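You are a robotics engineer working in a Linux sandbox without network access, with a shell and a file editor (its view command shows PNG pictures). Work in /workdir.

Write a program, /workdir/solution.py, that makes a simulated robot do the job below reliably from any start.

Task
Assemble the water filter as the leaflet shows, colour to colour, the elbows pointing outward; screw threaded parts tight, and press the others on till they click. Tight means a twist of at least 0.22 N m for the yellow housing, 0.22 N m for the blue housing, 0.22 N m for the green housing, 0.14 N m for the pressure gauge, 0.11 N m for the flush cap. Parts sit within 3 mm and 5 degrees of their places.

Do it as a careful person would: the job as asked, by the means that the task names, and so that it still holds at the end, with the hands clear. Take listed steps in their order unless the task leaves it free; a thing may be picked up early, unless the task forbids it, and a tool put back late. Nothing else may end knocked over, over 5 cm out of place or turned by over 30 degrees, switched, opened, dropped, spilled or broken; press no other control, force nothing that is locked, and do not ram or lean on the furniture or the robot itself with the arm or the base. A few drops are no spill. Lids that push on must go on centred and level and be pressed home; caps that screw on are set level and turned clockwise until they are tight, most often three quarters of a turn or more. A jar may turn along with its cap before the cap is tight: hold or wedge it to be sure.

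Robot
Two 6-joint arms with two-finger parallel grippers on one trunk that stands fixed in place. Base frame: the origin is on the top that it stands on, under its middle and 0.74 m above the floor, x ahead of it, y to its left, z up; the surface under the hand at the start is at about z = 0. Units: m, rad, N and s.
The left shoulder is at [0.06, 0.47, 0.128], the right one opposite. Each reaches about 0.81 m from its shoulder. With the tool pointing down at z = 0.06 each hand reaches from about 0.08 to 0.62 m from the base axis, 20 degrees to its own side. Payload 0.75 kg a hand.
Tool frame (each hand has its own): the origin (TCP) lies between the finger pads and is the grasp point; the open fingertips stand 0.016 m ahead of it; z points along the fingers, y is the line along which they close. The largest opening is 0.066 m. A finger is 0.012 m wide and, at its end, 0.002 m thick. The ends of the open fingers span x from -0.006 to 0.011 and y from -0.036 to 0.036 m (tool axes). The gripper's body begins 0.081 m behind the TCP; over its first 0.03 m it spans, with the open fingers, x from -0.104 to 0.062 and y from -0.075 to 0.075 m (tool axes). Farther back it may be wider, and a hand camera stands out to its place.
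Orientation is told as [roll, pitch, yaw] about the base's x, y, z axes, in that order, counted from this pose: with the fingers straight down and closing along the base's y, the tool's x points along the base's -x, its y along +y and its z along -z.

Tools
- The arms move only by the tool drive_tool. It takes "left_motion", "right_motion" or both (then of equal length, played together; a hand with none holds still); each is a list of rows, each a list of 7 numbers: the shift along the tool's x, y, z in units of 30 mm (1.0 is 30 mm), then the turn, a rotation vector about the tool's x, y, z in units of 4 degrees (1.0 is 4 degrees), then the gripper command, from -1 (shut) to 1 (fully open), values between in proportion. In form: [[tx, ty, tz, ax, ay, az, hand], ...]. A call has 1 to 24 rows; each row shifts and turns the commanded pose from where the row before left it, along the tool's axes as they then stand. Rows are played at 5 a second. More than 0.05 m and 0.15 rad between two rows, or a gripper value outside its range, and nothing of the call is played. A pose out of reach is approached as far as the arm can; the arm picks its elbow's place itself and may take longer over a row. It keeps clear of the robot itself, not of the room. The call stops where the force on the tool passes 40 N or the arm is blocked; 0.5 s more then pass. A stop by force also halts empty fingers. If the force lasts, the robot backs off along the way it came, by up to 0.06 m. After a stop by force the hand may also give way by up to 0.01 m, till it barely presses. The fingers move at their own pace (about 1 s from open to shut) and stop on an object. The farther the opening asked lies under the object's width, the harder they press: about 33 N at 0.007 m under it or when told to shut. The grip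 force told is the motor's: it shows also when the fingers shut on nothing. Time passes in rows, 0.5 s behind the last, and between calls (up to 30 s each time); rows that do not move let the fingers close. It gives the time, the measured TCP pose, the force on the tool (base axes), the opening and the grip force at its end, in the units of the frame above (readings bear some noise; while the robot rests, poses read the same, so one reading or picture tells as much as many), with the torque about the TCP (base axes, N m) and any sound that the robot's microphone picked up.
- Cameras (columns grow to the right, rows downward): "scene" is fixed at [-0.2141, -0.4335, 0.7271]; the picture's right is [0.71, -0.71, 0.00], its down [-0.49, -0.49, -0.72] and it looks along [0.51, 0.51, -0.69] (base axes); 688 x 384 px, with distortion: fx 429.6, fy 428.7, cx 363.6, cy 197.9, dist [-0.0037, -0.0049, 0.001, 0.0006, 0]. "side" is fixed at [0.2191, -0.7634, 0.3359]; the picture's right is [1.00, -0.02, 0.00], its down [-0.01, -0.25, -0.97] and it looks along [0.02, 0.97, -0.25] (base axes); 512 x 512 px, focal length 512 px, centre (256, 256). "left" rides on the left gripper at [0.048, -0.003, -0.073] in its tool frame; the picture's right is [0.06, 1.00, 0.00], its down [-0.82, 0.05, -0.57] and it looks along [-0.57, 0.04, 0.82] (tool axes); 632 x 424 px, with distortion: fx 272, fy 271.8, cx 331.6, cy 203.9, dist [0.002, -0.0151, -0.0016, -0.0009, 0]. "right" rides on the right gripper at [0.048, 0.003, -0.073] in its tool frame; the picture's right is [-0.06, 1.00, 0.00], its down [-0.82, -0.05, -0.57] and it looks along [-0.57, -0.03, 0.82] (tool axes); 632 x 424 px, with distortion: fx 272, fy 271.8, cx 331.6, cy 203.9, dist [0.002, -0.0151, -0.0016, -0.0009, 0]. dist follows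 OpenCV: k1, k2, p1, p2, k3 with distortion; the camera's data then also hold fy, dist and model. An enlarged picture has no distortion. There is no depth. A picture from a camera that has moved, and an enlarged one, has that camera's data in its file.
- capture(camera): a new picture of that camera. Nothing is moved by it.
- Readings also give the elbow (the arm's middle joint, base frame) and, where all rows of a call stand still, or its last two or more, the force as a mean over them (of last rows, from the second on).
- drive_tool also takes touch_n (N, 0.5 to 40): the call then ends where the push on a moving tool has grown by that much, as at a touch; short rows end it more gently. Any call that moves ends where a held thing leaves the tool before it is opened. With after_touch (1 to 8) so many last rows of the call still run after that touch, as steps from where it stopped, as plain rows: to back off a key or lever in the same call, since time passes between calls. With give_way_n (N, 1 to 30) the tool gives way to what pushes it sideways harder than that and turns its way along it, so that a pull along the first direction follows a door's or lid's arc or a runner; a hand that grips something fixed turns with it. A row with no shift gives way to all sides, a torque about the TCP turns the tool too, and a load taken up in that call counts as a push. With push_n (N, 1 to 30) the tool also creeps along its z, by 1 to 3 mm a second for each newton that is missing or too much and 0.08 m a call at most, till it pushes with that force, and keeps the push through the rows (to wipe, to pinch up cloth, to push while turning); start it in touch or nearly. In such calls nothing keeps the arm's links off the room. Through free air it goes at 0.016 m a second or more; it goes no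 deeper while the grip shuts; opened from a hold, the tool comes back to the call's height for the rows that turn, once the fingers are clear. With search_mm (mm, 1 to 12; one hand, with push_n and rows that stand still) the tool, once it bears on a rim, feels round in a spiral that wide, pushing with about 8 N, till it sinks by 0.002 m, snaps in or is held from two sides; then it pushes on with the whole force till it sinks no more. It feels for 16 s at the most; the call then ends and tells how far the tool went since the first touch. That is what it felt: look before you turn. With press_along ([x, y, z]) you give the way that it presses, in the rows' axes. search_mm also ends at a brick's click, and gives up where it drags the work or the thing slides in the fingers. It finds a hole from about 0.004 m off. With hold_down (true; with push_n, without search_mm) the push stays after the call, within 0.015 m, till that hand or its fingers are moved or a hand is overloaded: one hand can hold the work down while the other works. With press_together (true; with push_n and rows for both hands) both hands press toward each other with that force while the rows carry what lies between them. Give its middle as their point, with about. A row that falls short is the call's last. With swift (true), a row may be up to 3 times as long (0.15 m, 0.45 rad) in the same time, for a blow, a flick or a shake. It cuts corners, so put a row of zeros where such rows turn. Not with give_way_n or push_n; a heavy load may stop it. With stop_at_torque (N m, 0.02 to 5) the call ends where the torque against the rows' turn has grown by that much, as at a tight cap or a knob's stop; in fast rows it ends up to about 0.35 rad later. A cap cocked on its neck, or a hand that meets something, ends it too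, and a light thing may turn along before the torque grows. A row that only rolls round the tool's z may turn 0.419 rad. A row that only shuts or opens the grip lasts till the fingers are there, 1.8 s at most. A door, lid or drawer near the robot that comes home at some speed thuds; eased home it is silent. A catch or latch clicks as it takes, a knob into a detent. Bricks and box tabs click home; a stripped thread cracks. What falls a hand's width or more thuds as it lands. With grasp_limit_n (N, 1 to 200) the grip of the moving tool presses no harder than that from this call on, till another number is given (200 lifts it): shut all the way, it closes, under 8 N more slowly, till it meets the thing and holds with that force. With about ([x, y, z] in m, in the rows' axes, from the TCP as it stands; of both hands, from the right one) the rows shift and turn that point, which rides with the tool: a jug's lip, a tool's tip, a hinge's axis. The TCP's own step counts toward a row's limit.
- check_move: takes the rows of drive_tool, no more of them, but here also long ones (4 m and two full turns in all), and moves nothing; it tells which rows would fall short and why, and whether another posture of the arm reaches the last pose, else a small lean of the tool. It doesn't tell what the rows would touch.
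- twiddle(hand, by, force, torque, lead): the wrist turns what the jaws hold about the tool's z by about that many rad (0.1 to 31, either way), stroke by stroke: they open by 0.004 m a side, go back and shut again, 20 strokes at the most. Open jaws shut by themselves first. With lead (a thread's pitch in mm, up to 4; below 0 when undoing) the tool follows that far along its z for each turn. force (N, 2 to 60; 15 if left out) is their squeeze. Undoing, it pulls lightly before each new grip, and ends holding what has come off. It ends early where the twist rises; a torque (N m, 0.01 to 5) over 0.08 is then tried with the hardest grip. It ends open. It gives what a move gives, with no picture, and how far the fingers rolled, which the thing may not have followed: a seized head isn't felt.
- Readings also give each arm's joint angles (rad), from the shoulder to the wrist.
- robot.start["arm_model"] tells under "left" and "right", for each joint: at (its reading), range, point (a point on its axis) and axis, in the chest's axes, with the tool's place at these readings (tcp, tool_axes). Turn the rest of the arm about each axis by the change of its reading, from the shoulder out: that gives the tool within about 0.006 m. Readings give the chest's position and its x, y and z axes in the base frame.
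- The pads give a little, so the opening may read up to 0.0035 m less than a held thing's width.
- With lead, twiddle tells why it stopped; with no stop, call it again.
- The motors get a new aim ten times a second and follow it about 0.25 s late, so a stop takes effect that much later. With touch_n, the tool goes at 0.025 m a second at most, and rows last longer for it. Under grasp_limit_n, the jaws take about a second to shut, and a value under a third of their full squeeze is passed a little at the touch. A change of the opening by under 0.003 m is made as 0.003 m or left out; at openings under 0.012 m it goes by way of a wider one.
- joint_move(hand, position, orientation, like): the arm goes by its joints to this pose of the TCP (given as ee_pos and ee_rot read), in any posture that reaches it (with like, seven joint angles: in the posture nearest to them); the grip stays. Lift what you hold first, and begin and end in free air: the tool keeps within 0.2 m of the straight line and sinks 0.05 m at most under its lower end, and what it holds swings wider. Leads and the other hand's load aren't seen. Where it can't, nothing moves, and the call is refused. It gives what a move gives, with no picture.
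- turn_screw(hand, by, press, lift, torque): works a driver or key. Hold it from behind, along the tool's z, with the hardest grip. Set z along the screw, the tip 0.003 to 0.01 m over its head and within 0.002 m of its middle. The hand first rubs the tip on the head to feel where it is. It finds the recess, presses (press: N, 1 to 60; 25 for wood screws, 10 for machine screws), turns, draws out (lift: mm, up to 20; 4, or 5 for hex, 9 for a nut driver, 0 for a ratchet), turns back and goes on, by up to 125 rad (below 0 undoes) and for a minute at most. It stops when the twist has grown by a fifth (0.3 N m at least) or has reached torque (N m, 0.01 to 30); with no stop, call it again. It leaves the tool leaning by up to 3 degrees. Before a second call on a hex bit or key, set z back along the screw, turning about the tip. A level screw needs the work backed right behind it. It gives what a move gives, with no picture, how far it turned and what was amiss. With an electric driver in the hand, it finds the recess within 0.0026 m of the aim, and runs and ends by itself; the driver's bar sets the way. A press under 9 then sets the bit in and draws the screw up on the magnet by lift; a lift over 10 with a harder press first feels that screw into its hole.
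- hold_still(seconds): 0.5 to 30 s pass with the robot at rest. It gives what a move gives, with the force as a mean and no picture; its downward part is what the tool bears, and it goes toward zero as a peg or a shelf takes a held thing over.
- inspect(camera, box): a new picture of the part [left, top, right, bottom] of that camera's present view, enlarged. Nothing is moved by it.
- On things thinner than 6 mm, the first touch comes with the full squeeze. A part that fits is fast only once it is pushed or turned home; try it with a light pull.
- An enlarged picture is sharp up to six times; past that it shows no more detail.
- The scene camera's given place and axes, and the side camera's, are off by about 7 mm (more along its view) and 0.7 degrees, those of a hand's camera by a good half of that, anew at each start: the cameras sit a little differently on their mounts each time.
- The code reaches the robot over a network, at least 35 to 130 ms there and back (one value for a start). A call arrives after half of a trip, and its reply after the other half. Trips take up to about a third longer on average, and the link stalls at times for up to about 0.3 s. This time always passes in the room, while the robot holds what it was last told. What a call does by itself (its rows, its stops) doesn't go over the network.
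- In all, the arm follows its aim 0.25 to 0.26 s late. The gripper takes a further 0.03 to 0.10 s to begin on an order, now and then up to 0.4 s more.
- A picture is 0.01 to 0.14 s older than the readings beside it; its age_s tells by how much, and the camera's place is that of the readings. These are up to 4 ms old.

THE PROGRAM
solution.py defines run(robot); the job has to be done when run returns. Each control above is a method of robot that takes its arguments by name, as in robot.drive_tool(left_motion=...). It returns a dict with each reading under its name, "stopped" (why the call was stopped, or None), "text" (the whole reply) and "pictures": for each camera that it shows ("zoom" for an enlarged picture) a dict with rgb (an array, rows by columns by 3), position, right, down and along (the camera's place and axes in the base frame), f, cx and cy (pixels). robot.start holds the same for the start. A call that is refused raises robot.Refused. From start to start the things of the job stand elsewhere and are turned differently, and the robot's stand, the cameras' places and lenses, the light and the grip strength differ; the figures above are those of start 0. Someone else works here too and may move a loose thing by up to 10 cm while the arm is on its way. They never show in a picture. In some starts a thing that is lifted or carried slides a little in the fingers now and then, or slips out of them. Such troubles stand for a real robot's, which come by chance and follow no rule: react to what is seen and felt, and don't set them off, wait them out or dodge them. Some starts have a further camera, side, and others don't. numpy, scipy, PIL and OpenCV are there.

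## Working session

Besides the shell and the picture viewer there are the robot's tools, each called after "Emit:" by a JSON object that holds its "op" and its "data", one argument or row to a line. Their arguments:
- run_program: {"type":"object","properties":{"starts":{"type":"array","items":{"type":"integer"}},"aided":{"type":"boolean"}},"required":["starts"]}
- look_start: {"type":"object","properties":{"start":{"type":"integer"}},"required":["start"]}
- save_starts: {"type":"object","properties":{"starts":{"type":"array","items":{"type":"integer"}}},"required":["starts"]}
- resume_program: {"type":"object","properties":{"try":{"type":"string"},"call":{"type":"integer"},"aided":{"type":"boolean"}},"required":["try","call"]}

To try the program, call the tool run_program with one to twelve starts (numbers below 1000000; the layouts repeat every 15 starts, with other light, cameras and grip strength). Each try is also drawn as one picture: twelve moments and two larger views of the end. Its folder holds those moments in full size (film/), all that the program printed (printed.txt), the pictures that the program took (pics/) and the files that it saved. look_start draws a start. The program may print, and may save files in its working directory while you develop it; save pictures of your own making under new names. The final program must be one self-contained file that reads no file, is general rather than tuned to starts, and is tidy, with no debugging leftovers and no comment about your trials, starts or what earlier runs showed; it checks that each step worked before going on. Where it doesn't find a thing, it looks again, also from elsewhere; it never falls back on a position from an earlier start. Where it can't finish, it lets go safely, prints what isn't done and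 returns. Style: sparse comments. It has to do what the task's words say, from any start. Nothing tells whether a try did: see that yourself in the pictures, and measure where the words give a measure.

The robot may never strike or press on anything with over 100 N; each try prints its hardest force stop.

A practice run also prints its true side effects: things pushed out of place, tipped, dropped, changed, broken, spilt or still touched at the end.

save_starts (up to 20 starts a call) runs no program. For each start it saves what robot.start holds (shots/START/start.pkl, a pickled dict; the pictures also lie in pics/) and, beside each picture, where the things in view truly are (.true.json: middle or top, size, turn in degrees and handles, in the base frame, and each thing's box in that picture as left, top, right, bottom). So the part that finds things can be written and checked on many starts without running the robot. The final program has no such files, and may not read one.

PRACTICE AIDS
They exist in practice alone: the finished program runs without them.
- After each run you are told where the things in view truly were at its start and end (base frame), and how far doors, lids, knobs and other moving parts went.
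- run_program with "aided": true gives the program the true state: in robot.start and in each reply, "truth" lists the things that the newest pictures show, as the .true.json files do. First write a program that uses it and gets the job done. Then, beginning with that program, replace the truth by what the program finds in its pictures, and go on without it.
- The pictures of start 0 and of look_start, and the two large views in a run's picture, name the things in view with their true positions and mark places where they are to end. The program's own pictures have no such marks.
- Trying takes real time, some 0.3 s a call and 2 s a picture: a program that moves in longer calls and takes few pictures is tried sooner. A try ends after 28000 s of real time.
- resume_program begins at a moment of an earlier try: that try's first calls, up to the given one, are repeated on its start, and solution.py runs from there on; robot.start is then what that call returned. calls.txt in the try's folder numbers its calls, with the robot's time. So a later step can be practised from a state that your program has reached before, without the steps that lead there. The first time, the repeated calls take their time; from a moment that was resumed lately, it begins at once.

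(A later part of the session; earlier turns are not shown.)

```bash
cd /workdir && cat src/60_bench.py src/70_plan.py
```

```text
class Bench:
    """What is known of the work place, and the looking that keeps it so."""
    SIGHT = unit(np.array([0, -0.3, 1]))
    BEARINGS = [(0, 0.2, 0.26), (1.3, 0.1, 0.2), (0.6, 0.55, 0.18), (0, 0, 0.17), (-0.6, 0.55, 0.18), (-1.3, 0.1, 0.2), (-0.5, -0.2, 0.24)]
    SIGHTS = [(0.12, 0.12, 0, 0), (0.3, 0.2, 0, -0.2), (0.36, 0.02, 0, 0.1), (0.5, 0.14, 0, 0.1), (0.6, 0.05, 0.5, 0.5), (0.48, 0.36, 0, 0),
              (0.36, 0.3, 1.2, 0), (0.26, 0.38, 0, -0.2), (0.12, 0.3, 0, -0.2), (0.2, 0.25, -1.2, 0)]

    def __init__(self, robot, names):
        self.robot = robot
        self.arms = [Arm(robot, side) for side in SIDES]
        for arm in self.arms:
            arm.mount = arm.told.inv @ View(robot.start['pictures'][arm.side]).pose
            arm.white = None
        self.calibration = Calibration(self.arms)
        self.parts, self.leaflet, self.rack = [Part(name) for name in names], None, None
        self.rounds, self.surveyed, self.mishaps = -1, False, []

    @property
    def manifold(self):
        return self.calibration.manifold

    def body(self):
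        """The mast and the arms' feet, with most of the margin that the robot keeps to them."""
        feet = [post(Pose(arm.chain.shoulder * [1, 1, 0]), radius, 0, top) for arm in self.arms for radius, top in ((0.098, 0.078), (0.058, 0.135))]
        return [post(Pose(X * 0.012, turn(-Y * 0.3)), 0.02, 0, 0.8), post(Pose(), 0.04, 0, 0.07), *feet]

    def deck(self):
        return solid(self.manifold, (-0.098, -0.152, 0), (0.046, 0.152, DECK))

    def shelf(self):
        return solid(self.rack, (-0.135, -0.026, 0), (0.135, 0.026, RACK))

    def space(self, without=()):
        floors = [solid(Pose(), (-1, -1, -0.1), (1, 1, 0))]
        others = self.body()
        if not self.surveyed:
            others.append(solid(Pose(), (-1, -1, 0), (1, 1, 0.135)))
        if self.manifold:
            floors.append(self.deck())
            floors += [post(self.manifold @ Pose((*place, DECK)), 0.022, 0, 0.0135) for place in NECKS.values()]
            floors += [post(self.manifold @ Pose((*place, DECK)), 0.004, 0, 0.013) for place in PORTS.values()]
        if self.rack:
            floors.append(self.shelf())
        if self.leaflet:
            others.append(solid(self.leaflet @ Pose(R=turn(Y * np.pi / 6)), (0, -0.22, 0), (0.15, 0.22, 0.3)))
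        for part in self.parts:
            if part.pose and part not in without:
                (floors if part.seat or part.shape is RING else others).extend(part.solids)
        return Space(floors, others)

    def on_rack(self, pose):
        return bool(self.rack) and (np.abs(self.rack.inv(pose.p) - Z * RACK) < (0.14, 0.03, 0.012)).all()

    def travel(self, arm, goal, without=(), load=np.zeros((0, 3))):
        for _ in range(4):
            near = norm(goal.p - arm.tool.p) < 0.012 and norm(goal.R - arm.tool.R) < 0.1
            arm.follow(arm.line(goal) if near else self.space(without).route(arm, goal, np.r_[load, hand_points(max(arm.width, arm.opening))]))
            if norm(goal.p - arm.tool.p) < 0.004:
                return
        if norm(goal.p - arm.tool.p) > 0.008:
            raise Trouble('the hand does not get there')

    def park(self, arm):
        home = Pose(arm.chain.shoulder + [0.24, 0.02 * arm.sign, 0.17], DOWN)
        if norm(home.p - arm.tool.p) > 0.03:
            self.travel(arm, home)

    def use(self, arm):
        for other in self.arms:
            if other is not arm:
                self.park(other)

    def viewpoint(self, arm, target, yaw, lean, height):
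        """A pose at about that height from which the hand's camera sees the target; yaw counts from the arm's direction."""
        R = tool_axes(bearing(target - arm.chain.shoulder) + yaw, lean)
        for raised in height + np.arange(0, 0.2, 0.02):
            sight = R @ arm.mount.R @ self.SIGHT
            camera = R @ arm.mount.p
            pose = arm.within_reach(Pose(target + sight * (raised + camera[2] - target[2]) / sight[2] - camera, R), target)
            if pose and self.space().clearance(pose, hand_points(MAX_OPEN)) > 0.025:
                return pose
        return None

    def picture(self, arm):
        view = View(self.robot.capture(camera=arm.side)['pictures'][arm.side], arm.white)
        view.pose = arm.tool @ arm.mount
        for finger in finger_points(arm.opening):
            for section in (0, 4, 8):
                view.hide(arm.tool(finger[section:section + 8]))
        return view

    def calibrate(self, arm, view, guess):
        balance_on_deck(view, guess)
        fit = Fit(view, lambda eye: DISCS, guess, [0.01] * 3 + [0.05] * 3, (10, 5, 2, 2), view.pose.p)
        if fit.count < 90 or fit.share < 0.5:
            return False
        arm.white, camera = view.white, fit.pose.inv @ view.pose
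        self.calibration.add(arm, camera, fit.information)
        view.pose = self.manifold @ camera
        return True

    def look(self, arm, target, yaw, lean, height):
        """A picture of a place; None where the hand can't get in front of it."""
        pose = self.viewpoint(arm, np.array(target), yaw * arm.sign, lean, height)
        if pose:
            self.travel(arm, pose)
            return self.picture(arm)
        return None

    def overviews(self):
        for name in ('scene', 'side'):
            if name in self.robot.start['pictures']:
                yield View(self.robot.capture(camera=name)['pictures'][name])
        for arm in self.arms:
            for x, y in ((0.28, 0.03), (0.16, 0.1), (0.42, 0.1), (0.3, 0.22)):
                yield self.look(arm, (x, y * arm.sign, DECK), 0, 0, 0.27)
            self.park(arm)

    def start_up(self):
        for arm in self.arms:
            self.park(arm)
        found = next(filter(None, map(search_manifold, filter(None, self.overviews()))), None)
        if not found:
            raise Trouble('the manifold was not found')
        self.calibration.manifold = Pose(found.p * [1, 1, 0], turn(Z * bearing(found.R[:, 0])))
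        for arm in self.arms:
            self.use(arm)
            known = 0
            for yaw, lean, height in self.BEARINGS * 2:
                view = known < len(self.BEARINGS) and self.look(arm, self.manifold((-0.03, 0.04 * arm.sign, DECK)), yaw, lean, height)
                guess = view and (self.manifold if known >= 2 else search_manifold(view))
                known += bool(guess) and self.calibrate(arm, view, guess)
            if known < 4:
                raise Trouble(f'the {arm.side} camera does not make out the manifold')

    def survey(self):
        """Looks over the whole table with both hands and finds the loose parts anew."""
        self.rounds += 1
        views, self.surveyed = [], False
        for arm in self.arms:
            self.use(arm)
            arm.fix = np.zeros(6)
            for x, y, yaw, lean in self.SIGHTS:
                views.append(self.look(arm, (x, y * arm.sign, 0.03), yaw + 0.3 * np.sin(2.2 * self.rounds), lean, 0.25))
        survey = Survey([view for view in views if view])
        table = ~survey.footprint([*self.body(), self.deck()], 0.004)
        self.find_leaflet(survey, table)
        if self.leaflet:
            table &= ~survey.footprint([solid(self.leaflet, (0, -0.215, 0), (0.3, 0.215, 0))], 0.004)
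        self.find_standing(survey, table)
        self.surveyed = True
        for part in self.parts:
            if not part.pose:
                self.find_stray(part, survey, table)

    def find_leaflet(self, survey, table):
        if not self.leaflet:
            score, foot = survey.matches('plain', 0.002, lambda points: (np.abs(points - X * 0.03) < (0.03, 0.21, 1)).all(-1), 0.23,
                                         np.arange(-0.6, 0.61, 0.03), table & (survey.GRID[..., 0] > self.manifold.p[0]))[0]
            log('leaflet', score, foot.p, bearing(foot.R[:, 0]))
            self.leaflet = foot if score > 0.25 else None

    def find_standing(self, survey, table):
        """Finds the parts as they were laid out; later on, forgets those that have left their places."""
        cells = table.copy()
        for part in self.parts:
            if part.seat or self.rounds and not part.pose:
                continue
            shape, known = part.shape, part.pose
            near = np.linalg.norm((survey.GRID - known.p)[..., :2], axis=-1) < 0.007 if known else cells
            score, pose, _ = survey.places(shape, Pose(), part.floor if known else RACK * (shape is RING), near)[0]
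            log('found', part.name, score, pose.p * 1000)
            part.pose = known or pose if score > (0.33 if shape is RING else 0.5) and (known or pose).tilt < 0.1 else None
            if part.pose:
                cells &= ~survey.footprint(part.solids, 0.004)
        rings = np.array([part.pose.p for part in self.parts if part.shape is RING and part.pose and not part.seat])
        if not self.rounds and len(rings) > 1:
            middle = rings.mean(0)
            self.rack = Pose(middle * [1, 1, 0], turn(Z * bearing(np.linalg.svd(rings - middle)[2][0])))

    def find_stray(self, part, survey, table):
        """Looks for a part in any posture on the table, the rack and the manifold."""
        shape = part.shape
        others = [other for other in self.parts if other.pose and (not other.seat or other.shape.colour == shape.colour and other.shape.height >= shape.height)]
        free = ~survey.footprint([box for other in others for box in other.solids], 0.002)
        floors = [(0, table), (DECK, survey.footprint([self.deck()])), (RACK, survey.footprint([self.shelf()]) if self.rack else table)]
        found = [place for floor, cells in floors for rest in shape.rests for place in survey.places(shape, rest, floor, cells & free)]
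        for _ in range(4):
            score, spot, rest = max(found, key=first_item, default=(0, None, None))
            log('stray', part.name, score, spot and spot.p * 1000)
            if score < 0.3:
                break
            part.pose = spot @ rest
            if self.study(part, spot):
                return
            found = [place for place in found if norm(place[1].p - spot.p) > 0.02]
        part.pose = None

    def study(self, part, spot):
        """Makes out from close by how a part rests at a spot; False if it isn't there."""
        shape, arm = part.shape, min(self.arms, key=lambda arm: norm(arm.chain.shoulder - spot.p))
        self.use(arm)
        sights = ((0, 0.5), (1.4, 0.45), (2.4, 0.2), (0, -0.2), (-1.4, 0.45))
        views = [view for view in (self.look(arm, part.middle, yaw, lean, spot.p[2] + 0.07 + shape.height / 2) for yaw, lean in sights) if view]
        spread = [0.005, 0.005, 0.005, 0.2, 0.2, 1e-4] if shape is RING else [0.005, 0.005, 0.001, 1e-4, 1e-4, 0.25]
        guesses = [spot @ Pose(R=turn(Z * yaw)) @ rest for rest in shape.rests for yaw in shape.turns(rest, np.pi / 6)]
        trials = [[Fit(view, shape, guess, spread, (10, 5, 2), guess(shape.middle)) for view in views] for guess in guesses]
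        fits = sorted(max(trials, key=lambda fits: sum(fit.count * fit.share for fit in fits)), key=lambda fit: -fit.count * fit.share)
        log('study', [(f.count, round(f.share, 2)) for f in fits], fits and (fits[0].pose(shape.middle) * 1000, np.degrees(fits[0].pose.tilt)), tr(part.name))
        dump('study%d' % SPY.n, views)
        if len(fits) < 2 or fits[1].share < 0.4 or fits[1].count < 25:
            return False
        part.pose = fits[0].pose
        return True


class Seat:
    """Where a part ends. entry: how far above that its foot meets the pin; passing: what it has to get over first."""

    def __init__(self, label, name, place, entry, height=0.0, yaw=0.0, twist=0.0, passing=0.0, base=None):
        self.label, self.name, self.entry, self.twist, self.base = label, name, entry, twist, base
        self.local, self.passing = Pose((*place, DECK + height), turn(Z * yaw)), max(passing, entry)
        self.part, self.done = None, False


def leaflet_steps():
    housings = [Seat(c + ' housing', c + ' housing', p, 0.008, 0.004, twist=0.22, passing=0.096) for c, p in NECKS.items()]
    return [*(Seat(f'seal ring on the {c} neck', 'seal ring', p, 0.012) for c, p in NECKS.items()),
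            *(Seat(c + ' cartridge', c + ' cartridge', p, 0.018) for c, p in NECKS.items()),
            *housings,
            *(Seat('vent cap on the ' + h.name, 'vent cap', h.local.p[:2], 0.01, 0.12, base=h) for h in housings),
            Seat('flush cap', 'flush cap', PORTS['grey'], 0.012, twist=0.11),
            Seat('pressure gauge', 'pressure gauge', PORTS['white'], 0.012, twist=0.14),
            Seat('tap grip', 'tap grip', PORTS['black'], 0.013),
            Seat('orange elbow', 'orange elbow', PORTS['orange'], 0.013, yaw=np.pi / 2),
            Seat('teal elbow', 'teal elbow', PORTS['teal'], 0.013, yaw=-np.pi / 2)]


class Leg:
    """One carry: the arm, its pose in the part's frame, and the part's pose at the end."""

    def __init__(self, arm, hand, target, lean=0.0, final=False):
        self.arm, self.hand, self.target, self.lean, self.final = arm, hand, target, lean, final


class Planner:
    """Chooses arm, grip and turn for a part, by way of a free spot on the table where one carry won't do."""
    LEANS = (0, 0.15, 0.3, 0.45, 0.6)
    YAWS = np.arange(24) * np.pi / 12

    def __init__(self, bench, part):
        self.bench, self.part, self.shape, self.space = bench, part, part.shape, bench.space([part])
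        self.points, self.body, self.allowed = hand_points(part.opening), Space([], bench.body()), {}

    def cost(self, arm, tool, rise=0.03):
        q = arm.joints_for(tool)
        if min(arm.chain.slack(q), arm.chain.slack(arm.joints_for(tool.moved(Z * rise)))) < 0:
            return np.inf
        forearm = np.linspace(*arm.chain.links(q + arm.offsets)[2][2:4], 8)
        gap = min(self.space.gaps(forearm).min() - 0.035, *(self.space.clearance(tool.moved(Z * up), self.points) for up in (0, 0.025, 0.06)))
        if gap < 0.002:
            return np.inf
        margin = self.body.clearance(tool, self.points)
        if margin < 0.028:
            if q.tobytes() not in self.allowed:
                self.allowed[q.tobytes()] = arm.allows(tool)
            if not self.allowed[q.tobytes()]:
                return np.inf
        mishaps = sum(other is arm and norm(pose.p - tool.p) < 0.07 and norm(pose.R - tool.R) < 0.4 for other, pose in self.bench.mishaps)
        return 3 * mishaps + (max(0, 0.018 - gap) / 0.008) ** 2 + (max(0, 0.028 - margin) / 0.005) ** 2 + 0.1 * q[5] ** 2 + 0.6 * q[3] ** 2

    def grips(self, final):
        """Each way to hold the part: its offset, and the turns about the part that come to the same grip."""
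        if self.shape is RING:
            return [(aside, self.YAWS) for aside in (0.0255, -0.0255)]
        if self.shape.period > np.pi:
            return [(0, [middle + off]) for middle in (np.pi, 0)[:2 - final] for off in (0, 0.3, -0.3)]
        return [(0, [0, np.pi] if self.shape.period else self.YAWS)]

    def best_turn(self, arm, pose, yaws, lean, aside):
        if self.shape is RING and self.bench.on_rack(pose):
            yaws = bearing(self.bench.rack.R[:, 1]) - bearing(pose.R[:, 0]) + np.array([0, np.pi])
        return min((self.cost(arm, pose @ self.shape.hand(yaw, lean, aside)), yaw) for yaw in yaws)

    def stroke(self, arm, pose, lean):
        """The first yaw and the length of the longest clockwise turn that the hand can make on the part."""
        first = bearing(pose.p - arm.chain.shoulder) - bearing(pose.R[:, 0])
        best, run = (0, 0), 0
        for yaw in first + np.arange(-2.7, 2.71, 0.1):
            run = run + 1 if self.cost(arm, pose @ self.shape.hand(yaw, lean), 0.015) < 2.5 + 0.1 * (yaw - first) ** 2 else 0
            best = max(best, ((run - 1) * 0.1, yaw))
        return best[1], best[0]

    def leg(self, arm, lean, pose, target, aside, yaws, end):
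        cost, yaw = self.best_turn(arm, pose, yaws, lean, aside)
        return cost, Leg(arm, self.shape.hand(yaw, lean, aside), target @ Pose(R=turn(Z * (end - yaw))), lean, True)

    def endings(self, seat):
        """Each way to hold the part at its seat, with its cost."""
        target = self.bench.manifold @ seat.local
        for arm in self.bench.arms:
            for lean in self.LEANS:
                for aside, yaws in self.grips(True):
                    if seat.twist:
                        yaw, length = self.stroke(arm, target, lean)
                        cost = 3 / length ** 2 if length > 0.7 else np.inf
                    else:
                        cost, yaw = self.best_turn(arm, target.moved(Z * seat.entry * (self.shape is RING)), yaws, lean, aside)
                    if cost < np.inf:
                        yield cost + (lean / self.shape.ease) ** 2, arm, lean, target, aside, yaws, yaw

    def last_leg(self, endings, pose):
        best = (np.inf, None)
        for cost, arm, lean, *rest in endings:
            if cost < best[0]:
                more, leg = self.leg(arm, lean, pose, *rest)
                best = min(best, (cost + more, leg), key=first_item)
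        return best

    def spots(self, arms):
        """Free places on the table, those that the arms reach best first."""
        grid = lattice(np.arange(0.1, 0.53, 0.02), np.arange(-0.36, 0.37, 0.02), [0.01])
        room = self.space.gaps(grid)[:, 1:].min(1) - max(self.shape.span, self.shape.height / 2 * self.part.fallen)
        far = sum(np.maximum(np.linalg.norm((grid - arm.chain.shoulder)[:, :2], axis=1) - 0.47, 0) for arm in arms)
        cost = far / 0.05 + np.maximum(0.065 - room, 0) / 0.015 + 2 * np.linalg.norm(grid - self.part.pose.p, axis=1)
        found = []
        for spot in grid[room > 0.025][np.argsort(cost[room > 0.025])] * [1, 1, 0]:
            if len(found) < 5 and all(norm(spot - other) > 0.05 for other in found):
                found.append(spot)
        return found

    def fallen_grips(self, pose, leans):
        """Grips that close level across a fallen part, as (cost, arm, hand, lean, the axis to tip it about)."""
        shape, axis = self.shape, pose.R[:, 2]
        for yaw in self.YAWS[::2] if pose.tilt > 2.6 else [bearing(-axis)]:
            hinge = np.cross(Z, heading(yaw))
            across = shape.hull @ pose.R.T @ hinge
            pad = pose(Z * shape.hold) + hinge * (across.min() + across.max()) / 2
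            for lean in leans:
                for R in (tool_axes(yaw, lean), tool_axes(yaw + np.pi, -lean)):
                    tool = Pose(pad, R) @ Pose(-PAD)
                    tool = tool.moved(Z * max(0, self.part.floor + 0.0015 - tool(self.points[-8:])[:, 2].min()))
                    for arm in self.bench.arms:
                        yield self.cost(arm, tool), arm, pose.inv @ tool, lean, hinge

    def resting_places(self, arm, hand, R):
        """Where the part can be put down with such axes, turned any way about the upright, with the costs."""
        rest = Pose(R=R) if R[2, 2] > 0.999 else self.shape.resting(R)
        for spot in self.spots([arm]):
            for yaw in self.YAWS:
                target = Pose(spot, turn(Z * yaw)) @ rest
                yield self.cost(arm, target @ hand), target

    def righting(self):
        """Tips a fallen part toward upright in the fingers, or first lays it where that can be done."""
        pose, best = self.part.pose, (np.inf, None)
        angle = np.pi / 2 if pose.tilt > 2.6 else pose.tilt
        leans = angle / 2 + np.array([0, -0.13, 0.13])
        for cost, arm, hand, _, hinge in sorted(self.fallen_grips(pose, leans), key=first_item)[:8]:
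            if cost < best[0]:
                more, target = min(self.resting_places(arm, hand, turn(hinge * angle) @ pose.R), key=first_item, default=(np.inf, None))
                best = min(best, (cost + more, Leg(arm, hand, target)), key=first_item)
        log('   tipping', best[0])
        if best[0] > 9:
            for cost, arm, hand, lean, _ in sorted(self.fallen_grips(pose, (0, 0.3, -0.3)), key=lambda grip: grip[0] + 4 * grip[3] ** 2)[:3]:
                for more, target in sorted(self.resting_places(arm, hand, pose.R), key=first_item)[:50]:
                    if 4 + cost + more < best[0]:
                        after = min(grip[0] for grip in self.fallen_grips(target, leans[:1]))
                        best = min(best, (4 + cost + more + after, Leg(arm, hand, target)), key=first_item)
        if best[0] == np.inf:
            raise Trouble('it has fallen where no hand gets at it')
        log('   righting', best[0], best[1].arm.side, best[1].target.p * 1000, np.degrees(best[1].target.tilt))
        return best[1]

    def plan(self, seat):
        if self.part.fallen:
            return self.righting()
        endings = sorted(self.endings(seat), key=first_item)
        if not endings:
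            raise Trouble('no hand gets to its seat')
        best = self.last_leg(endings, self.part.pose)
        log('   direct', best[0], [(round(e[0], 2), e[1].side, e[2]) for e in endings[:4]])
        if best[0] > endings[0][0] + 2:
            starts = [(self.best_turn(arm, self.part.pose, yaws, lean, aside), arm, lean, aside, yaws)
                      for arm in self.bench.arms for lean in (*self.LEANS, -0.4) for aside, yaws in self.grips(False)]
            starts = sorted(((cost + 4 * lean ** 2, yaw, arm, lean, *rest) for (cost, yaw), arm, lean, *rest in starts), key=first_item)
            for spot in self.spots([starts[0][2], endings[0][1]]):
                for pose in (Pose(spot, turn(Z * yaw)) for yaw in (self.YAWS[::3] if self.shape.period else [0])):
                    after = 2 + self.last_leg(endings[:6], pose)[0]
                    for cost, yaw, arm, lean, aside, yaws in starts:
                        if after + cost < best[0]:
                            more, end = self.best_turn(arm, pose, yaws, lean, aside)
                            leg = Leg(arm, self.shape.hand(yaw, lean, aside), pose @ Pose(R=turn(Z * (end - yaw))))
                            best = min(best, (after + cost + more, leg), key=first_item)
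        if best[1] is None or best[0] == np.inf:
            raise Trouble('no hand gets a grip on it')
        log('   plan', best[0], best[1].arm.side, best[1].lean, best[1].target.p * 1000)
        return best[1]
```

```bash
cd /workdir && cat src/80_job.py; cat dev/harness.py dev/exp.py dev/e1.py dev/e5.py dev/f5.py dev/lib.py dev/sv.py
```

```text
class Job:
    PITCH = 0.002

    def __init__(self, robot):
        self.seats = leaflet_steps()
        self.bench = Bench(robot, [seat.name for seat in self.seats])
        self.arm = self.part = self.grip = None

    def holding(self):
        width = self.part.shape.width
        return max(0.4 * width, width - 0.006) < self.arm.opening < (self.part.opening - 0.005 if self.part.fallen else width + 0.004)

    def see(self, spread=0.005, rise=0.0015):
        """Measures the part where it stands."""
        part, view = self.part, self.bench.picture(self.arm)
        spreads = [spread, spread, rise, 1e-4, 1e-4, 0.2 if part.shape.period or part.fallen else 1e-4]
        steps = (0, -1.8 * spread, 1.8 * spread)
        fit = best_fit(view, part.shape, part.pose, spreads, [(x, y, 0, 0, 0, 0) for x in steps for y in steps], pivot=part.middle)
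        log('   see', fit.pose.minus(part.pose) * 1000, fit.count, fit.share); dbg(view, part, fit.pose, 'see')
        if fit.count < 15 or fit.share < 0.25:
            raise Trouble('it is not where it was')
        part.pose = fit.pose

    def see_in_hand(self, seat=None):
        """Measures the part in the fingers and, near its seat, the hand against the manifold."""
        arm, shape, bench = self.arm, self.part.shape, self.bench
        if not self.holding():
            raise Trouble('it is not in the fingers')
        view, tool = bench.picture(arm), arm.tool
        spreads = [0.003, 0.0007, 0.003, min(0.008, shape.sway), shape.sway, 0.1 if shape.period > np.pi else 1e-4]
        slides = [np.r_[tool.R @ slide, 0, 0, 0] for slide in 0.004 * np.array([0 * X, X, -X, Z, 2 * Z])]
        fit = best_fit(view, shape, tool @ self.grip, spreads, slides, pivot=tool(PAD), axes=tool.R)
        log('   in hand', (tool.inv @ fit.pose).minus(self.grip) * 1000, fit.count, fit.share)
        if fit.count < 12 or fit.share < 0.2:
            dbg(view, self.part, fit.pose, 'lost')
            raise Trouble('it has slid in the fingers')
        self.grip = tool.inv @ fit.pose
        dbg(view, self.part, fit.pose, 'hand', tp=tool.p, tR=tool.R)
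        if seat:
            base = seat.base.part if seat.base else None
            for other in bench.parts:
                if other is self.part or other.pose and other.shape is not RING and not base:
                    view.hide((fit.pose if other is self.part else other.pose)(other.shape.skin))
            looks, pose = (base.shape, base.pose) if base else (lambda eye: DISCS, bench.manifold)
            mark = Fit(view, looks, pose, [0.002, 0.002, 0.0002 if base else 0.002] + [0.003] * 3, (6, 3, 2), tool.p)
            log('   fix', (pose @ mark.pose.inv @ tool).minus(tool) * 1000, mark.count, mark.share)
            if mark.count >= 15:
                arm.fix = (pose @ mark.pose.inv @ tool).minus(arm.chain.pose(arm.q + arm.offsets))
            if base: dbg(view, base, mark.pose, 'base')

    def clear_of(self, pose, hand):
        """The lift that takes the fingers off the part."""
        return Z * (pose(self.part.shape.hull)[:, 2].max() + 0.025 - (pose @ hand)(PAD)[2])

    def grip_pose(self, hand):
        """The tool's pose for a grip, kept from digging into what the part lies on."""
        tool = self.part.pose @ hand
        lowest = tool(hand_points(self.part.opening)[-8:])[:, 2].min()
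        return tool if self.bench.on_rack(self.part.pose) else tool.moved(Z * max(0, self.part.floor - lowest))

    def close_on(self, hand):
        """Brings the open fingers down round the part and shuts them."""
        arm, part = self.arm, self.part
        arm.width, up = part.opening, self.clear_of(part.pose, hand)
        for _ in range(3):
            hover = (part.pose @ hand).moved(up)
            self.bench.travel(arm, arm.within_reach(hover, hover(PAD)) or hover)
            self.see()
            if norm((part.pose @ hand)(PAD) + up - arm.tool(PAD)) < 0.006:
                break
        arm.lower(self.grip_pose(hand), PAD, 0.002)
        self.see(0.002)
        if norm(self.grip_pose(hand)(PAD) - arm.tool(PAD)) > 0.0018:
            arm.lower(self.grip_pose(hand), PAD, 0.0012)
        arm.jaws(0)
        found = hand.inv.nudged((arm.tool.inv @ part.pose).minus(hand.inv) * [1, 0, 1, 0, 1, part.shape.period > np.pi])
        log('   shut', arm.opening * 1000, found.minus(hand.inv) * 1000)
        self.grip = found
        if not self.holding():
            raise Trouble('the fingers missed it')

    def take(self, leg):
        self.bench.use(leg.arm)
        self.arm = leg.arm
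        self.arm.fix = np.zeros(6)
        self.close_on(leg.hand)
        self.arm.move(self.arm.tool.moved(Z * 0.02), 0.01)
        self.see_in_hand()

    def at(self, target, rise=0.0):
        return target.moved(Z * rise) @ self.grip.inv

    def carry(self, target, rise):
        goal = self.at(target, rise)
        self.bench.travel(self.arm, self.arm.within_reach(goal, goal(self.grip.p)) or goal, [self.part], self.grip(self.part.shape.skin))

    def let_go(self, pose):
        arm, shape = self.arm, self.part.shape
        arm.relax()
        arm.jaws(0.014 if shape is RING else self.part.opening)
        self.part.pose, self.grip = pose, None
        arm.move(arm.tool.moved(self.clear_of(pose, pose.inv @ arm.tool)), 0.012)

    def set_down(self, target):
        self.carry(target, 0.02)
        self.see_in_hand()
        self.arm.move(self.at(target, -0.002), 0.004, touching=True)
        self.let_go(target.nudged((self.arm.tool @ self.grip).minus(target) * [1, 1, 0, 0, 0, 1]))

    def height(self, target):
        return self.arm.tool(self.grip.p)[2] - target.p[2]

    def enter(self, seat, target):
        """Lowers the part onto its pin or neck; gives the place to aim at."""
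        arm = self.arm
        self.carry(target, seat.passing + 0.02)
        self.see_in_hand(seat)
        if seat.passing > seat.entry:
            above = self.at(target, seat.passing + 0.006)
            arm.move(arm.within_reach(above, above(self.grip.p)) or above, 0.005)
            arm.move(self.at(target, seat.passing - 0.012), 0.004, touching=True)
            if self.height(target) > seat.passing - 0.005:
                raise Trouble('it does not go over the cartridge')
        for attempt in range(8):
            aim = target.moved(heading(attempt * 2.4) * 0.001 * (attempt > 1))
            arm.move(self.at(aim, seat.entry + 0.012), 0.008)
            self.see_in_hand(seat)
            arm.lower(self.at(aim, seat.entry + 0.003), self.grip.p)
            if self.part.shape is RING:
                return aim
            arm.move(self.at(aim, seat.entry - 0.003), 0.002, touching=True, rest=1)
            first = self.height(target)
            log('   touch', (arm.tool(self.grip.p) - target.p) * 1000, arm.force, tr(self.part.name))
            if seat.passing > seat.entry:
                return aim
            arm.push(arm.joints_for(self.at(aim, seat.entry - 0.009)), self.grip.p, 2)
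            log('   probe', (arm.tool(self.grip.p) - target.p) * 1000, arm.force, tr(self.part.name))
            if self.height(target) < min(first - 0.002, seat.entry - 0.004):
                return aim
        raise Trouble('it does not go on')

    def bear_down(self, goal, point, pushes, steer=0.0):
        """Presses a point of the tool down with each force and sideways shift in turn, until the click."""
        arm, drift = self.arm, np.zeros(3)
        out = unit((goal.p - arm.chain.shoulder) * [1, 1, 0])
        for force, ahead, aside in pushes:
            if 'snap' in arm.heard:
                break
            try:
                arm.push(arm.joints_for(goal.moved(drift + ahead * out + aside * np.cross(Z, out))), point, force)
            except Trouble:
                break
            drift += steer * (goal(point) - arm.tool(point)) * [1, 1, 0]
            log('   push', force, ahead, aside, (arm.tool(point) - goal(point)) * 1000, arm.force, arm.heard, tr(self.part.name))

    def press(self, seat, aim, hand):
        arm, shape = self.arm, self.part.shape
        pushes = [(force, 0, 0) for force in (4, 9, 14, 19, 24) if shape.period <= np.pi]
        if seat.entry > 0.015:
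            pushes += [(28, 0, 0)] + [(30, *shift) for shift in ((0.003, 0), (-0.003, 0), (0.006, 0), (-0.006, 0), (0, 0.008), (0, -0.008), (0, 0))]
        self.bear_down(self.at(aim, 0.002), self.grip.p, pushes)
        R = arm.tool.R
        self.let_go(aim)
        if shape.period:
            self.align(aim, hand)
        if 'snap' not in arm.heard:
            arm.jaws(0, 15)
            top = Pose(aim.p + Z * (shape.height + 0.001), R) @ Pose(-Z * TIP)
            arm.lower(top.moved(Z * 0.006), Z * TIP, 0.001)
            self.bear_down(top, Z * TIP, [(force, 0, 0) for force in (4, 8, 12, 16, 20, 24, 28, 32, 35)], 0.7)
            arm.relax()
            arm.move(top.moved(Z * 0.01))
            arm.jaws(shape.opening)
        return 'snap' in arm.heard

    def align(self, home, hand):
        """Turns a part on its pin until it points the right way."""
        arm = self.arm
        for _ in range(4):
            self.part.pose = home
            pose = self.see_seated().pose
            error = pose.minus(home)[5]
            if abs(error) < 0.03:
                return True
            arm.lower(pose @ hand, PAD, 0.001)
            arm.jaws(0, 15)
            self.turn(arm.tool, pose.p, error, touching=True, rest=1)
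            self.let_go(home)
        return False

    def turn(self, start, centre, angle, force=0, **options):
        """Turns the hand clockwise from a pose about an upright axis, following the thread; False at a stop."""
        parts = np.linspace(0, angle, 2 + int(abs(angle) / 0.12))[1:]
        way = [start.spun(centre, -Z * part).moved(-Z * max(part, 0) * self.PITCH / (2 * np.pi)) for part in parts]
        way = map(self.arm.joints_for, way)
        return self.arm.follow([q + force * self.arm.give(q, PAD) for q in way], **options)

    def tighten(self, centre, twist):
        """Winds the wrist up in small steps with the hardest grip; True once the part bears the twist."""
        arm = self.arm
        arm.jaws(0)
        start, lead = arm.tool, arm.aim - arm.q
        for angle in np.arange(1, 11) * 0.015:
            arm.command([arm.joints_for(start.spun(centre, -Z * angle)) + lead], rest=1)
            log('   tighten', angle, arm.twist, (arm.tool.minus(start)[5] + angle) * 1000)
            if arm.twist > twist and arm.tool.minus(start)[5] + angle > 0.025:
                return True
        return False

    def screw(self, seat, aim, lean):
        arm, part, home = self.arm, self.part, self.bench.manifold @ seat.local
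        yaw, length = Planner(self.bench, part).stroke(arm, home, lean)
        hand, rise = part.shape.hand(yaw, lean), min(self.height(home), seat.entry)
        start = self.at(aim, rise)
        log('   stroke', yaw, length)
        for _ in range(int(40 / length)):
            arm.jaws(0, 0.5 / part.shape.width)
            if not self.holding():
                raise Trouble('the fingers missed it')
            self.grip = arm.tool.inv @ home.moved(Z * rise)
            free = self.turn(start, home.p, length, 3, touching=True, stop_at_torque=0.18)
            log('   turned', free, arm.twist, (arm.tool(self.grip.p) - home.p) * 1000, tr(part.name))
            if (not free or arm.twist > 0.2) and self.tighten(home.p, 0.15 + 1.5 * seat.twist):
                return True
            rise = np.clip(self.height(home), 0, rise)
            arm.relax()
            arm.jaws(part.shape.opening)
            start = home.moved(Z * rise) @ hand
            done = (bearing(start.R[:, 1]) - bearing(arm.tool.R[:, 1]) + 0.3) % (2 * np.pi) - 0.3
            self.turn(start.spun(home.p, -Z * done), home.p, -done)
            arm.lower(start, PAD, 0.001, 0.006)
        return False

    def see_seated(self):
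        part, view = self.part, self.bench.picture(self.arm)
        fit = Fit(view, part.shape, part.pose, [0.0006, 0.0006, 0.004, 1e-4, 1e-4, 0.2 if part.shape.period else 1e-4], (8, 4, 2))
        log('   seated', fit.pose.minus(part.pose) * 1000, fit.count, fit.share, tr(part.name)); dbg(view, part, fit.pose, 'seated')
        return fit

    def fit(self, seat):
        home = self.bench.manifold @ seat.local
        loose = [part for part in self.bench.parts if part.name == seat.name and part.pose and not part.seat]
        if not loose:
            raise Trouble('it was not found')
        self.part = part = min(loose, key=lambda p: norm(p.pose.p - home.p))
        for _ in range(7):
            leg = Planner(self.bench, part).plan(seat)
            self.take(leg)
            if leg.final:
                break
            self.set_down(leg.target)
        else:
            raise Trouble('no hand gets it to its seat')
        self.arm.heard = ''
        aim = self.enter(seat, leg.target)
        if seat.twist or part.shape is RING:
            ok = part.shape is RING or self.screw(seat, aim, leg.lean)
            self.let_go(leg.target)
        else:
            ok = self.press(seat, aim, leg.hand)
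        part.pose = leg.target
        self.see_seated()
        log('END', seat.label, ok, tr(part.name))
        part.seat, seat.part, seat.done, self.part = seat, part, True, None

    def put_away(self):
        """Takes the part in the fingers back to the table."""
        arm, part = self.arm, self.part
        R = part.pose.R if part.fallen else np.eye(3)
        arm.move(arm.tool.moved(Z * 0.02), 0.005)
        part.pose = Pose(arm.tool(self.grip.p), R)
        cost, target = min(Planner(self.bench, part).resting_places(arm, self.grip.inv, R), key=first_item, default=(np.inf, None))
        if cost == np.inf:
            raise Trouble('no room to put it down')
        self.set_down(target)

    def recover(self):
        """Frees the hand and finds the loose parts anew."""
        arm, part = self.arm, self.part
        if part:
            self.bench.mishaps.append((arm, arm.tool))
            if self.grip and self.holding():
                self.put_away()
            else:
                arm.jaws(MAX_OPEN)
            self.part = self.grip = part.pose = None
        self.bench.survey()

    def work(self):
        if not self.bench.surveyed:
            self.bench.start_up()
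            self.bench.survey()
        for seat in self.seats:
            for attempt in range(3):
                if seat.done:
                    break
                save((self, None)); log('STEP', seat.label)
                try:
                    self.fit(seat)
                except Trouble as trouble:
                    log('TROUBLE', seat.label, trouble, tr(seat.name))
                    self.recover()
            if not seat.done:
                return
        for arm in self.bench.arms:
            self.bench.park(arm)


import pickle, io, os, sys, time as _time
LOG = open('log.txt', 'w', buffering=1)
np.set_printoptions(suppress=True, linewidth=200, precision=4)
def log(*a):
    print('[%d]' % SPY.n, *[np.round(x, 2) if isinstance(x, (np.ndarray, float)) else x for x in a], file=LOG)
class Spy:
    def __init__(s, r): s.r = r; s.n = 0; s.start = r.start; s.Refused = r.Refused; s.truth = r.start.get('truth'); s.last = r.start; s.all = []
    def watch(s, out):
        now = things(); old = s.__dict__.setdefault('old', {}); L = out if 't' in out else s.last
        for name in {t['name'] for t in now}:
            P = [t for t in now if t['name'] == name]
            for t in P:
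                c = np.array(t['centre']); d = min([norm(c - o) for o in old.get(name, [])], default=0)
                far = min(norm(c - L[k + '_ee_pos']) for k in SIDES)
                if d > 0.004 and far > (0.075 if 'housing' in name else 0.035) and (name in old): log('MOVED', name, t['centre'], t['tilt'], 'by', d * 1000, 'hand', far * 1000)
            if len(P) >= len(old.get(name, [])): old[name] = [np.array(t['centre']) for t in P]
            else: old[name] = (old[name] + [np.array(t['centre']) for t in P])[-6:]
    def __getattr__(s, k):
        f = getattr(s.r, k)
        def g(**kw):
            out = f(**kw); s.n += 1
            if out.get('truth'): s.truth = out['truth']; s.watch(out)
            if 't' in out: s.last = out
            extra = [l for l in out['text'].split('\n') if l.strip() and 'joints allow' not in l and not l.startswith(('t:', 'left_', 'right_', 'chest', 'truth', 'stops so far'))] if k not in ('capture', 'inspect', 'check_move') else []
            if extra or out.get('stopped'): log('   ', k, out.get('stopped') or '', ' | '.join(extra)[:400])
            return out
        return g
class _P(pickle.Pickler):
    def persistent_id(s, o):
        if isinstance(o, Spy): return ('spy', 0)
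        if isinstance(o, type) and globals().get(o.__name__) is o and o.__module__ == __name__: return ('cls', o.__name__)
        if isinstance(o, Shape): return ('shape', [k for k, v in SHAPES.items() if v is o][0])
class _U(pickle.Unpickler):
    def persistent_load(s, p): return SPY if p[0] == 'spy' else globals()[p[1]] if p[0] == 'cls' else SHAPES[p[1]]
def save(obj, name=None):
    with open(name or 'state_%d.pkl' % SPY.n, 'wb') as f: _P(f).dump((SPY.n, obj))
    if not name: log('saved')
def load(path, n=None):
    SPY.n, obj = _U(open('/workdir/runs/' + path, 'rb')).load(); SPY.n = n or SPY.n; return obj
def spy(robot):
    global SPY; SPY = Spy(robot); return SPY
def things():
    t = SPY.truth; return t if isinstance(t, list) else t['things']
def tpose(t):
    y = np.radians(t['yaw']) + {'orange elbow': np.pi, 'tap grip': np.pi / 2}.get(t['name'], 0)
    return Pose([*t['centre'][:2], t['foot_top_z'][0]], turn(Z * y))
def zoom(cam, P, size):
    c = SPY.cams[cam]; d = np.array(P) - c['position']; z = d @ c['along']
    u, v = c['cx'] + c['f'] * (d @ c['right']) / z, c['cy'] + c['f'] * (d @ c['down']) / z
    H, W = c['rgb'].shape[:2]; h = size * c['f'] / z / 2; w = h * W / H
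    u = np.clip(u, w, W - w); v = np.clip(v, h, H - h)
    r = SPY.inspect(camera=cam, box=[int(max(0, u - w)), int(max(0, v - h)), int(min(W, u + w)), int(min(H, v + h))]); log('zoom', cam); return r
def show(view, items, name, **extra):
    im = np.clip(view.image * 215, 0, 255).astype(np.uint8)[..., ::-1].copy()
    im[view.hidden > .5] = im[view.hidden > .5] * .7 + np.array([40, 0, 40])
    for P, col in items:
        if len(P):
            for u in np.round(view.project(np.array(P))).astype(int):
                if 0 <= u[0] < im.shape[1] and 0 <= u[1] < im.shape[0]: im[u[1], u[0]] = col
    cv2.imwrite('v%04d_%s.png' % (SPY.n, name), im)
    with open('v%04d_%s.pkl' % (SPY.n, name), 'wb') as f: pickle.dump(dict(raw=np.clip(view.raw,0,255).astype(np.uint8), white=view.white, p=view.pose.p, R=view.pose.R, hidden=view.hidden.astype(np.uint8), focal=view.focal, centre=view.centre, **extra), f)


def tr(name):
    if not SPY.truth: return ''
    L = [t for t in things() if t['name'] == name]
    if len(L) > 1 and JOB and JOB.arm: L = [min(L, key=lambda t: norm(np.array(t['centre']) - JOB.arm.tool.p))]
    return [(t['centre'], t['yaw'], t['tilt']) for t in L]
JOB = None
def dbg(view, part, pose, tag, extra=(), **kw):
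    P = part.shape(pose.inv(view.pose.p)).points
    show(view, [(pose(np.array(P)) if len(P) else [], (255, 0, 255)), (extra, (0, 255, 0))], tag, part=part.name, pp=pose.p, pR=pose.R, **kw)
def resume(robot, path, n=None):
    global JOB
    spy(robot); JOB, SPY.cams = load(path, n)
    for a in JOB.bench.arms: a.read(robot.start)
    return JOB
def go(job, until=99):
    for seat in job.seats[:until]:
        if not seat.done:
            log('STEP', seat.label)
            job.fit(seat); save((job, SPY.cams))

def dump(name, views):
    out = [dict(raw=np.clip(v.raw, 0, 255).astype(np.uint8), white=v.white, p=v.pose.p, R=v.pose.R, hidden=v.hidden.astype(np.uint8), focal=v.focal, centre=v.centre) for v in views if v]
    b = JOB.bench
    pickle.dump(dict(views=out, mp=b.manifold.p, mR=b.manifold.R, truth=SPY.truth), open(name + '.pkl', 'wb'))
def topple(job, part, spot, yaw, lean=1.2, rise=0.012):
    b = job.bench; job.part = part; pl = Planner(b, part)
    starts = [(pl.best_turn(a, part.pose, yaws, l, aside), l, a, aside) for a in b.arms for l in (-0.3, 0, 0.3) for aside, yaws in pl.grips(False)]
    (c, y), l, a, aside = min(starts, key=lambda s: s[0][0] + 2 * s[1])
    job.take(Leg(a, part.shape.hand(y, l, aside), None, l))
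    best = (np.inf, None)
    for sp in [np.array([*spot, 0])] if spot else pl.spots([a]):
        for dy in np.arange(-1.5, 1.6, .3):
            for ln in (lean, lean - .15, lean - .3):
                tool = Pose(sp, tool_axes(bearing(sp - a.chain.shoulder) + dy, ln)); tool = tool.moved(-((tool @ job.grip)(Z * part.shape.height / 2) - sp) * [1, 1, 0])
                low = min((tool @ job.grip)(part.shape.skin)[:, 2].min() - rise, tool(hand_points(.066))[:, 2].min() - .012); tool = tool.moved(-Z * low)
                best = min(best, (pl.cost(a, tool) + (dy - yaw) ** 2 + 10 * (lean - ln), tool), key=first_item)
    log('topple', part.name, best[0], best[1].p)
    job.carry(best[1] @ job.grip, 0.0); a.jaws(.066, wait=3); job.grip = None; part.pose = None
    a.move(a.tool.moved(Z * .08)); log('TOPPLED', tr(part.name))
def run(robot):
    global JOB
    import traceback
    JOB = Job(spy(robot))
    try: JOB.work()
    except Exception: log('EXC', traceback.format_exc())
    log('DONE', sum(s.done for s in JOB.seats))
def run(robot):
    job = resume(robot, '043_start16/state_83.pkl'); b = job.bench
    P = lambda n: [p for p in b.parts if p.name == n]
    todo = [(P('vent cap')[0], (.27, -.35), 0), (P('vent cap')[1], (.2, -.16), .5), (P('yellow housing')[0], (.43, -.38), 0), (P('flush cap')[0], (.25, .27), .5), (P('pressure gauge')[0], (.3, .5), 0),
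            (P('tap grip')[0], (.14, .12), 0), (P('blue cartridge')[0], (.45, .45), 0), (P('teal elbow')[0], (.32, .35), -.6)]
    for part, spot, yaw in todo:
        try: topple(job, part, spot, yaw)
        except Trouble as t: log('TROUBLE', t); job.grip = None; job.arm.jaws(.066)
    save((job, None))
    b.surveyed = False; V = []
    for arm in b.arms:
        b.use(arm); arm.fix = np.zeros(6)
        for x, y, yaw, lean in b.SIGHTS: V.append(b.look(arm, (x, y * arm.sign, .03), yaw, lean, .25))
    dump('sv', V); b.surveyed = True
    for k, (part, spot, _) in enumerate(todo):
        T = [t['centre'] for t in things() if t['name'] == part.name] or [(*spot, .01)]
        c = np.array(min(T, key=lambda c: norm(np.array(c[:2]) - spot))); arm = b.arms[int(c[1] < 0)]; b.use(arm)
        b.surveyed = False
        dump('near%d' % k, [b.look(arm, c, yaw, lean, .1) for yaw, lean in ((0, .2), (1.8, 0), (-1.8, 0), (0, -.45))])
    save((job, None))
from sv import *
log=lambda *a:L.append(a); tr=lambda n:''
for st in map(int,sys.argv[1:]):
    V,M,T,D=survey(st); t0=time.time(); L=[]
    V=[v for v in V if v.kind=='survey']
    b=Bench.__new__(Bench); b.calibration=type('c',(),{'manifold':M}); b.arms=[type('a',(),{'chain':type('c',(),{'shoulder':np.array([.06,s*.47,.128])})}) for s in (1,-1)]
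    b.parts=[Part(s.name) for s in leaflet_steps()]; b.leaflet=b.rack=None; b.rounds=0
    S=Survey(V); table=~S.footprint([*b.body(),b.deck()],.004); b.find_leaflet(S,table); table&=~S.footprint([solid(b.leaflet,(0,-.215,0),(.3,.215,0))],.004); b.find_standing(S,table)
    e=[min([norm((tpose(t).p-p.pose.p)[:2])*1000 for t in T if t['name']==p.name],default=0) if p.pose else 999 for p in b.parts]
    print(st,' '.join('%.0f'%(100*(l[1] if l[0]=='leaflet' else l[2])) for l in L),'maxerr %.0f'%max(e),round(time.time()-t0))
import glob,pickle,json,sys,time
for f in sorted(glob.glob('/workdir/src/[1-8]*.py')): exec(compile(open(f).read(),f,'exec'))
np.set_printoptions(suppress=True,linewidth=200,precision=4)
from mont import mont
class Fake:
    def __init__(s,start): s.start=start
def show(view,items=(),scale=1,box=None):
    im=np.clip(view.image*215,0,255).astype(np.uint8)[...,::-1].copy()
    im[view.hidden>.5]=im[view.hidden>.5]*.6+np.array([60,0,60])
    if scale!=1: im=cv2.resize(im,None,fx=scale,fy=scale,interpolation=cv2.INTER_CUBIC)
    for P,col in items:
        if len(P):
            for u in view.project(np.array(P)):
                u=((u+.5)*scale).astype(int)
                if 0<=u[0]<im.shape[1] and 0<=u[1]<im.shape[0]: im[u[1],u[0]]=col; cv2.circle(im,(int(u[0]),int(u[1])),1 if scale>1.4 else 0,col,-1)
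    if box is not None: b=(np.array(box)*scale).astype(int);im=im[b[1]:b[3],b[0]:b[2]]
    return im
import sys; sys.path.insert(0,'/workdir/dev')
from lib import *
def mkview(d):
    v=View.__new__(View); v.raw=d['raw'].astype(np.float32); v.size=np.array(v.raw.shape[1::-1]); v.focal,v.centre=d['focal'],d['centre']
    v.balance(d['white']); v.hidden=d['hidden'].astype(np.float32)
    v.pose=Pose(d['p'],d['R']) if 'p2' not in d else Pose(d['p2'],d['R2']); v.kind=d.get('kind'); v.side=d.get('side'); return v
def survey(st):
    D=pickle.load(open(glob.glob(f'/workdir/runs/04[0-2]_start{st}/survey.pkl')[0],'rb'))
    T={}
    for t in D['truth']:
        for x in (t if isinstance(t,list) else t['things']): T[(x['name'],tuple(x['centre']))]=x
    return [mkview(d) for d in D['views']],Pose(D['mp'],D['mR']),list(T.values()),D
def tpose(t):
    y=np.radians(t['yaw'])+{'orange elbow':np.pi,'tap grip':np.pi/2}.get(t['name'],0)
    return Pose([*t['centre'][:2],t['foot_top_z'][0]],turn(Z*y))@Pose(-X*.006*('elbow' in t['name']))
if __name__=='__main__':
    out=[]
    for st in map(int,sys.argv[1:]):
        V,M,T,D=survey(st)
        print(st,len(V),[(t['centre'],round(norm(np.array(t['centre'][:2])-(.06,.47)),3)) for t in T if t['name']=='flush cap'])
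        G=lattice(np.arange(.72,-.1,-.002),np.arange(.56,-.56,-.002),[0.02]).reshape(410,560,3)
        S=0;W=0
        for v in V:
            px=v.project(G); w=v.free(px); S=S+v.sample(v.image,px)*w[...,None]; W=W+w
        im=np.clip(S/np.maximum(W,1)[...,None]*215,0,255).astype(np.uint8)[...,::-1].copy(); im[W<3]//=2; out.append(im)
    mont(out,'/workdir/pics/m.png',2)
```

```bash
cd /workdir/dev && sed -i 's/^log=lambda \*a:L.append(a); tr=lambda n:.*/import lib; lib.log=lambda *a:L.append(a); lib.tr=lambda n:""/' f5.py && (python3 f5.py 0 1 2 3 4 5 6 7 > /tmp/a.txt 2>&1 & python3 f5.py 8 9 10 11 12 13 14 > /tmp/b.txt 2>&1; wait; cat /tmp/a.txt /tmp/b.txt); cat c2.py vv.py; tail -5 ../runs/044_start16/calls.txt
```

```text
0 47 61 61 51 90 87 93 80 85 89 71 71 70 91 91 84 80 81 maxerr 6 5
1 39 75 68 64 86 82 91 75 78 84 73 70 60 90 93 79 78 81 maxerr 4 4
2 44 79 76 74 80 83 87 74 81 84 70 66 62 86 90 81 73 84 maxerr 6 5
3 46 72 68 66 88 83 92 78 81 86 74 73 72 92 89 83 67 87 maxerr 8 6
4 42 61 55 52 84 87 90 79 80 84 71 69 68 93 94 82 82 81 maxerr 10 6
5 47 85 84 84 91 85 91 74 84 77 75 73 73 90 86 84 84 87 maxerr 11 6
6 42 80 79 75 82 86 84 66 78 82 72 67 59 87 89 77 80 81 maxerr 4 6
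7 40 74 74 70 86 83 92 81 70 83 75 73 68 93 92 81 78 80 maxerr 8 4
8 43 70 65 52 89 84 87 77 80 88 79 76 76 89 91 77 81 75 maxerr 3 6
9 48 74 70 64 86 82 92 80 78 83 77 76 70 90 88 74 84 79 maxerr 4 7
10 46 79 75 69 86 93 92 76 81 81 78 77 72 92 90 81 83 81 maxerr 5 5
11 43 56 55 36 82 83 87 72 79 83 75 74 72 92 92 79 79 75 maxerr 6 6
12 44 64 53 52 89 84 90 72 82 88 61 59 55 86 90 83 67 81 maxerr 7 5
13 48 53 37 36 84 84 90 65 81 87 63 62 57 85 91 72 62 78 maxerr 8 6
14 48 57 54 40 85 85 88 72 82 84 70 68 63 89 90 72 76 78 maxerr 6 5
from vv import *
import collections
rng=np.random.default_rng(0); R=collections.defaultdict(list); bad=[]
for f in sorted(glob.glob('../runs/043_start*/v*.pkl')):
    v,n,p,d=loadv(f); sh=SHAPES[n]; tag=f.split('_')[-1][:-4].replace('lost','hand')
    if len(sys.argv)>1 and sys.argv[1] not in n: continue
    if tag=='hand':
        Rt=v.pose.R@np.array([[0,-.82,-.57],[1,0,0],[0,-.57,.82]]).T; Rt=Rotation.from_matrix(Rt).as_matrix()
        F=lambda g:Fit(v,sh,g,[.003,.0007,.003,min(.008,sh.sway),sh.sway,.1 if sh.period>4 else 1e-4],(12,6,3,2),g(Z*sh.hold),Rt); dd=Rt@(rng.normal(size=3)*[.001,.0003,.001])
    else:
        F=lambda g:Fit(v,sh,g,[.005,.005,.0015,1e-4,1e-4,.2 if sh.period else 1e-4],(12,6,3,2)); dd=rng.normal(size=3)*[.003,.003,0]
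    a=F(p); b=F(a.pose.moved(dd))
    k=(n.split()[-1] if 'cap' not in n else n,tag); e=norm(b.pose.p-a.pose.p)*1000
    R[k].append((a.count,a.share,e,b.share))
    if a.share<.3 or e>2: bad.append((f[8:],n,a.count,round(a.share,2),round(b.share,2),round(e,1),round(norm(dd)*1000,1)))
for k in sorted(R):
    a=np.array(R[k]); print('%-10s %-7s n=%3d count min %3d med %3d  share min %.2f med %.2f  err med %.2f max %.1f'%(*k,len(a),a[:,0].min(),np.median(a[:,0]),a[:,1].min(),np.median(a[:,1]),np.median(a[:,2]),a[:,2].max()))
for b in bad: print(*b)
from sv import *
def loadv(f):
    d=pickle.load(open(f,'rb')); v=mkview(d); return v,d['part'],Pose(d['pp'],d['pR']),d
def crop(v,sh,pose,items=(),scale=4,half=60):
    c=v.project(pose(Z*sh.height*(.9 if sh.height>.11 else .5))); c=np.clip(c,half,v.size-half)
    return show(v,items,scale,(c[0]-half,c[1]-half,c[0]+half,c[1]+half))
361 534.7 s drive_tool
362 537.5 s drive_tool
363 537.6 s capture
364 542.7 s drive_tool
365 542.8 s capture
```

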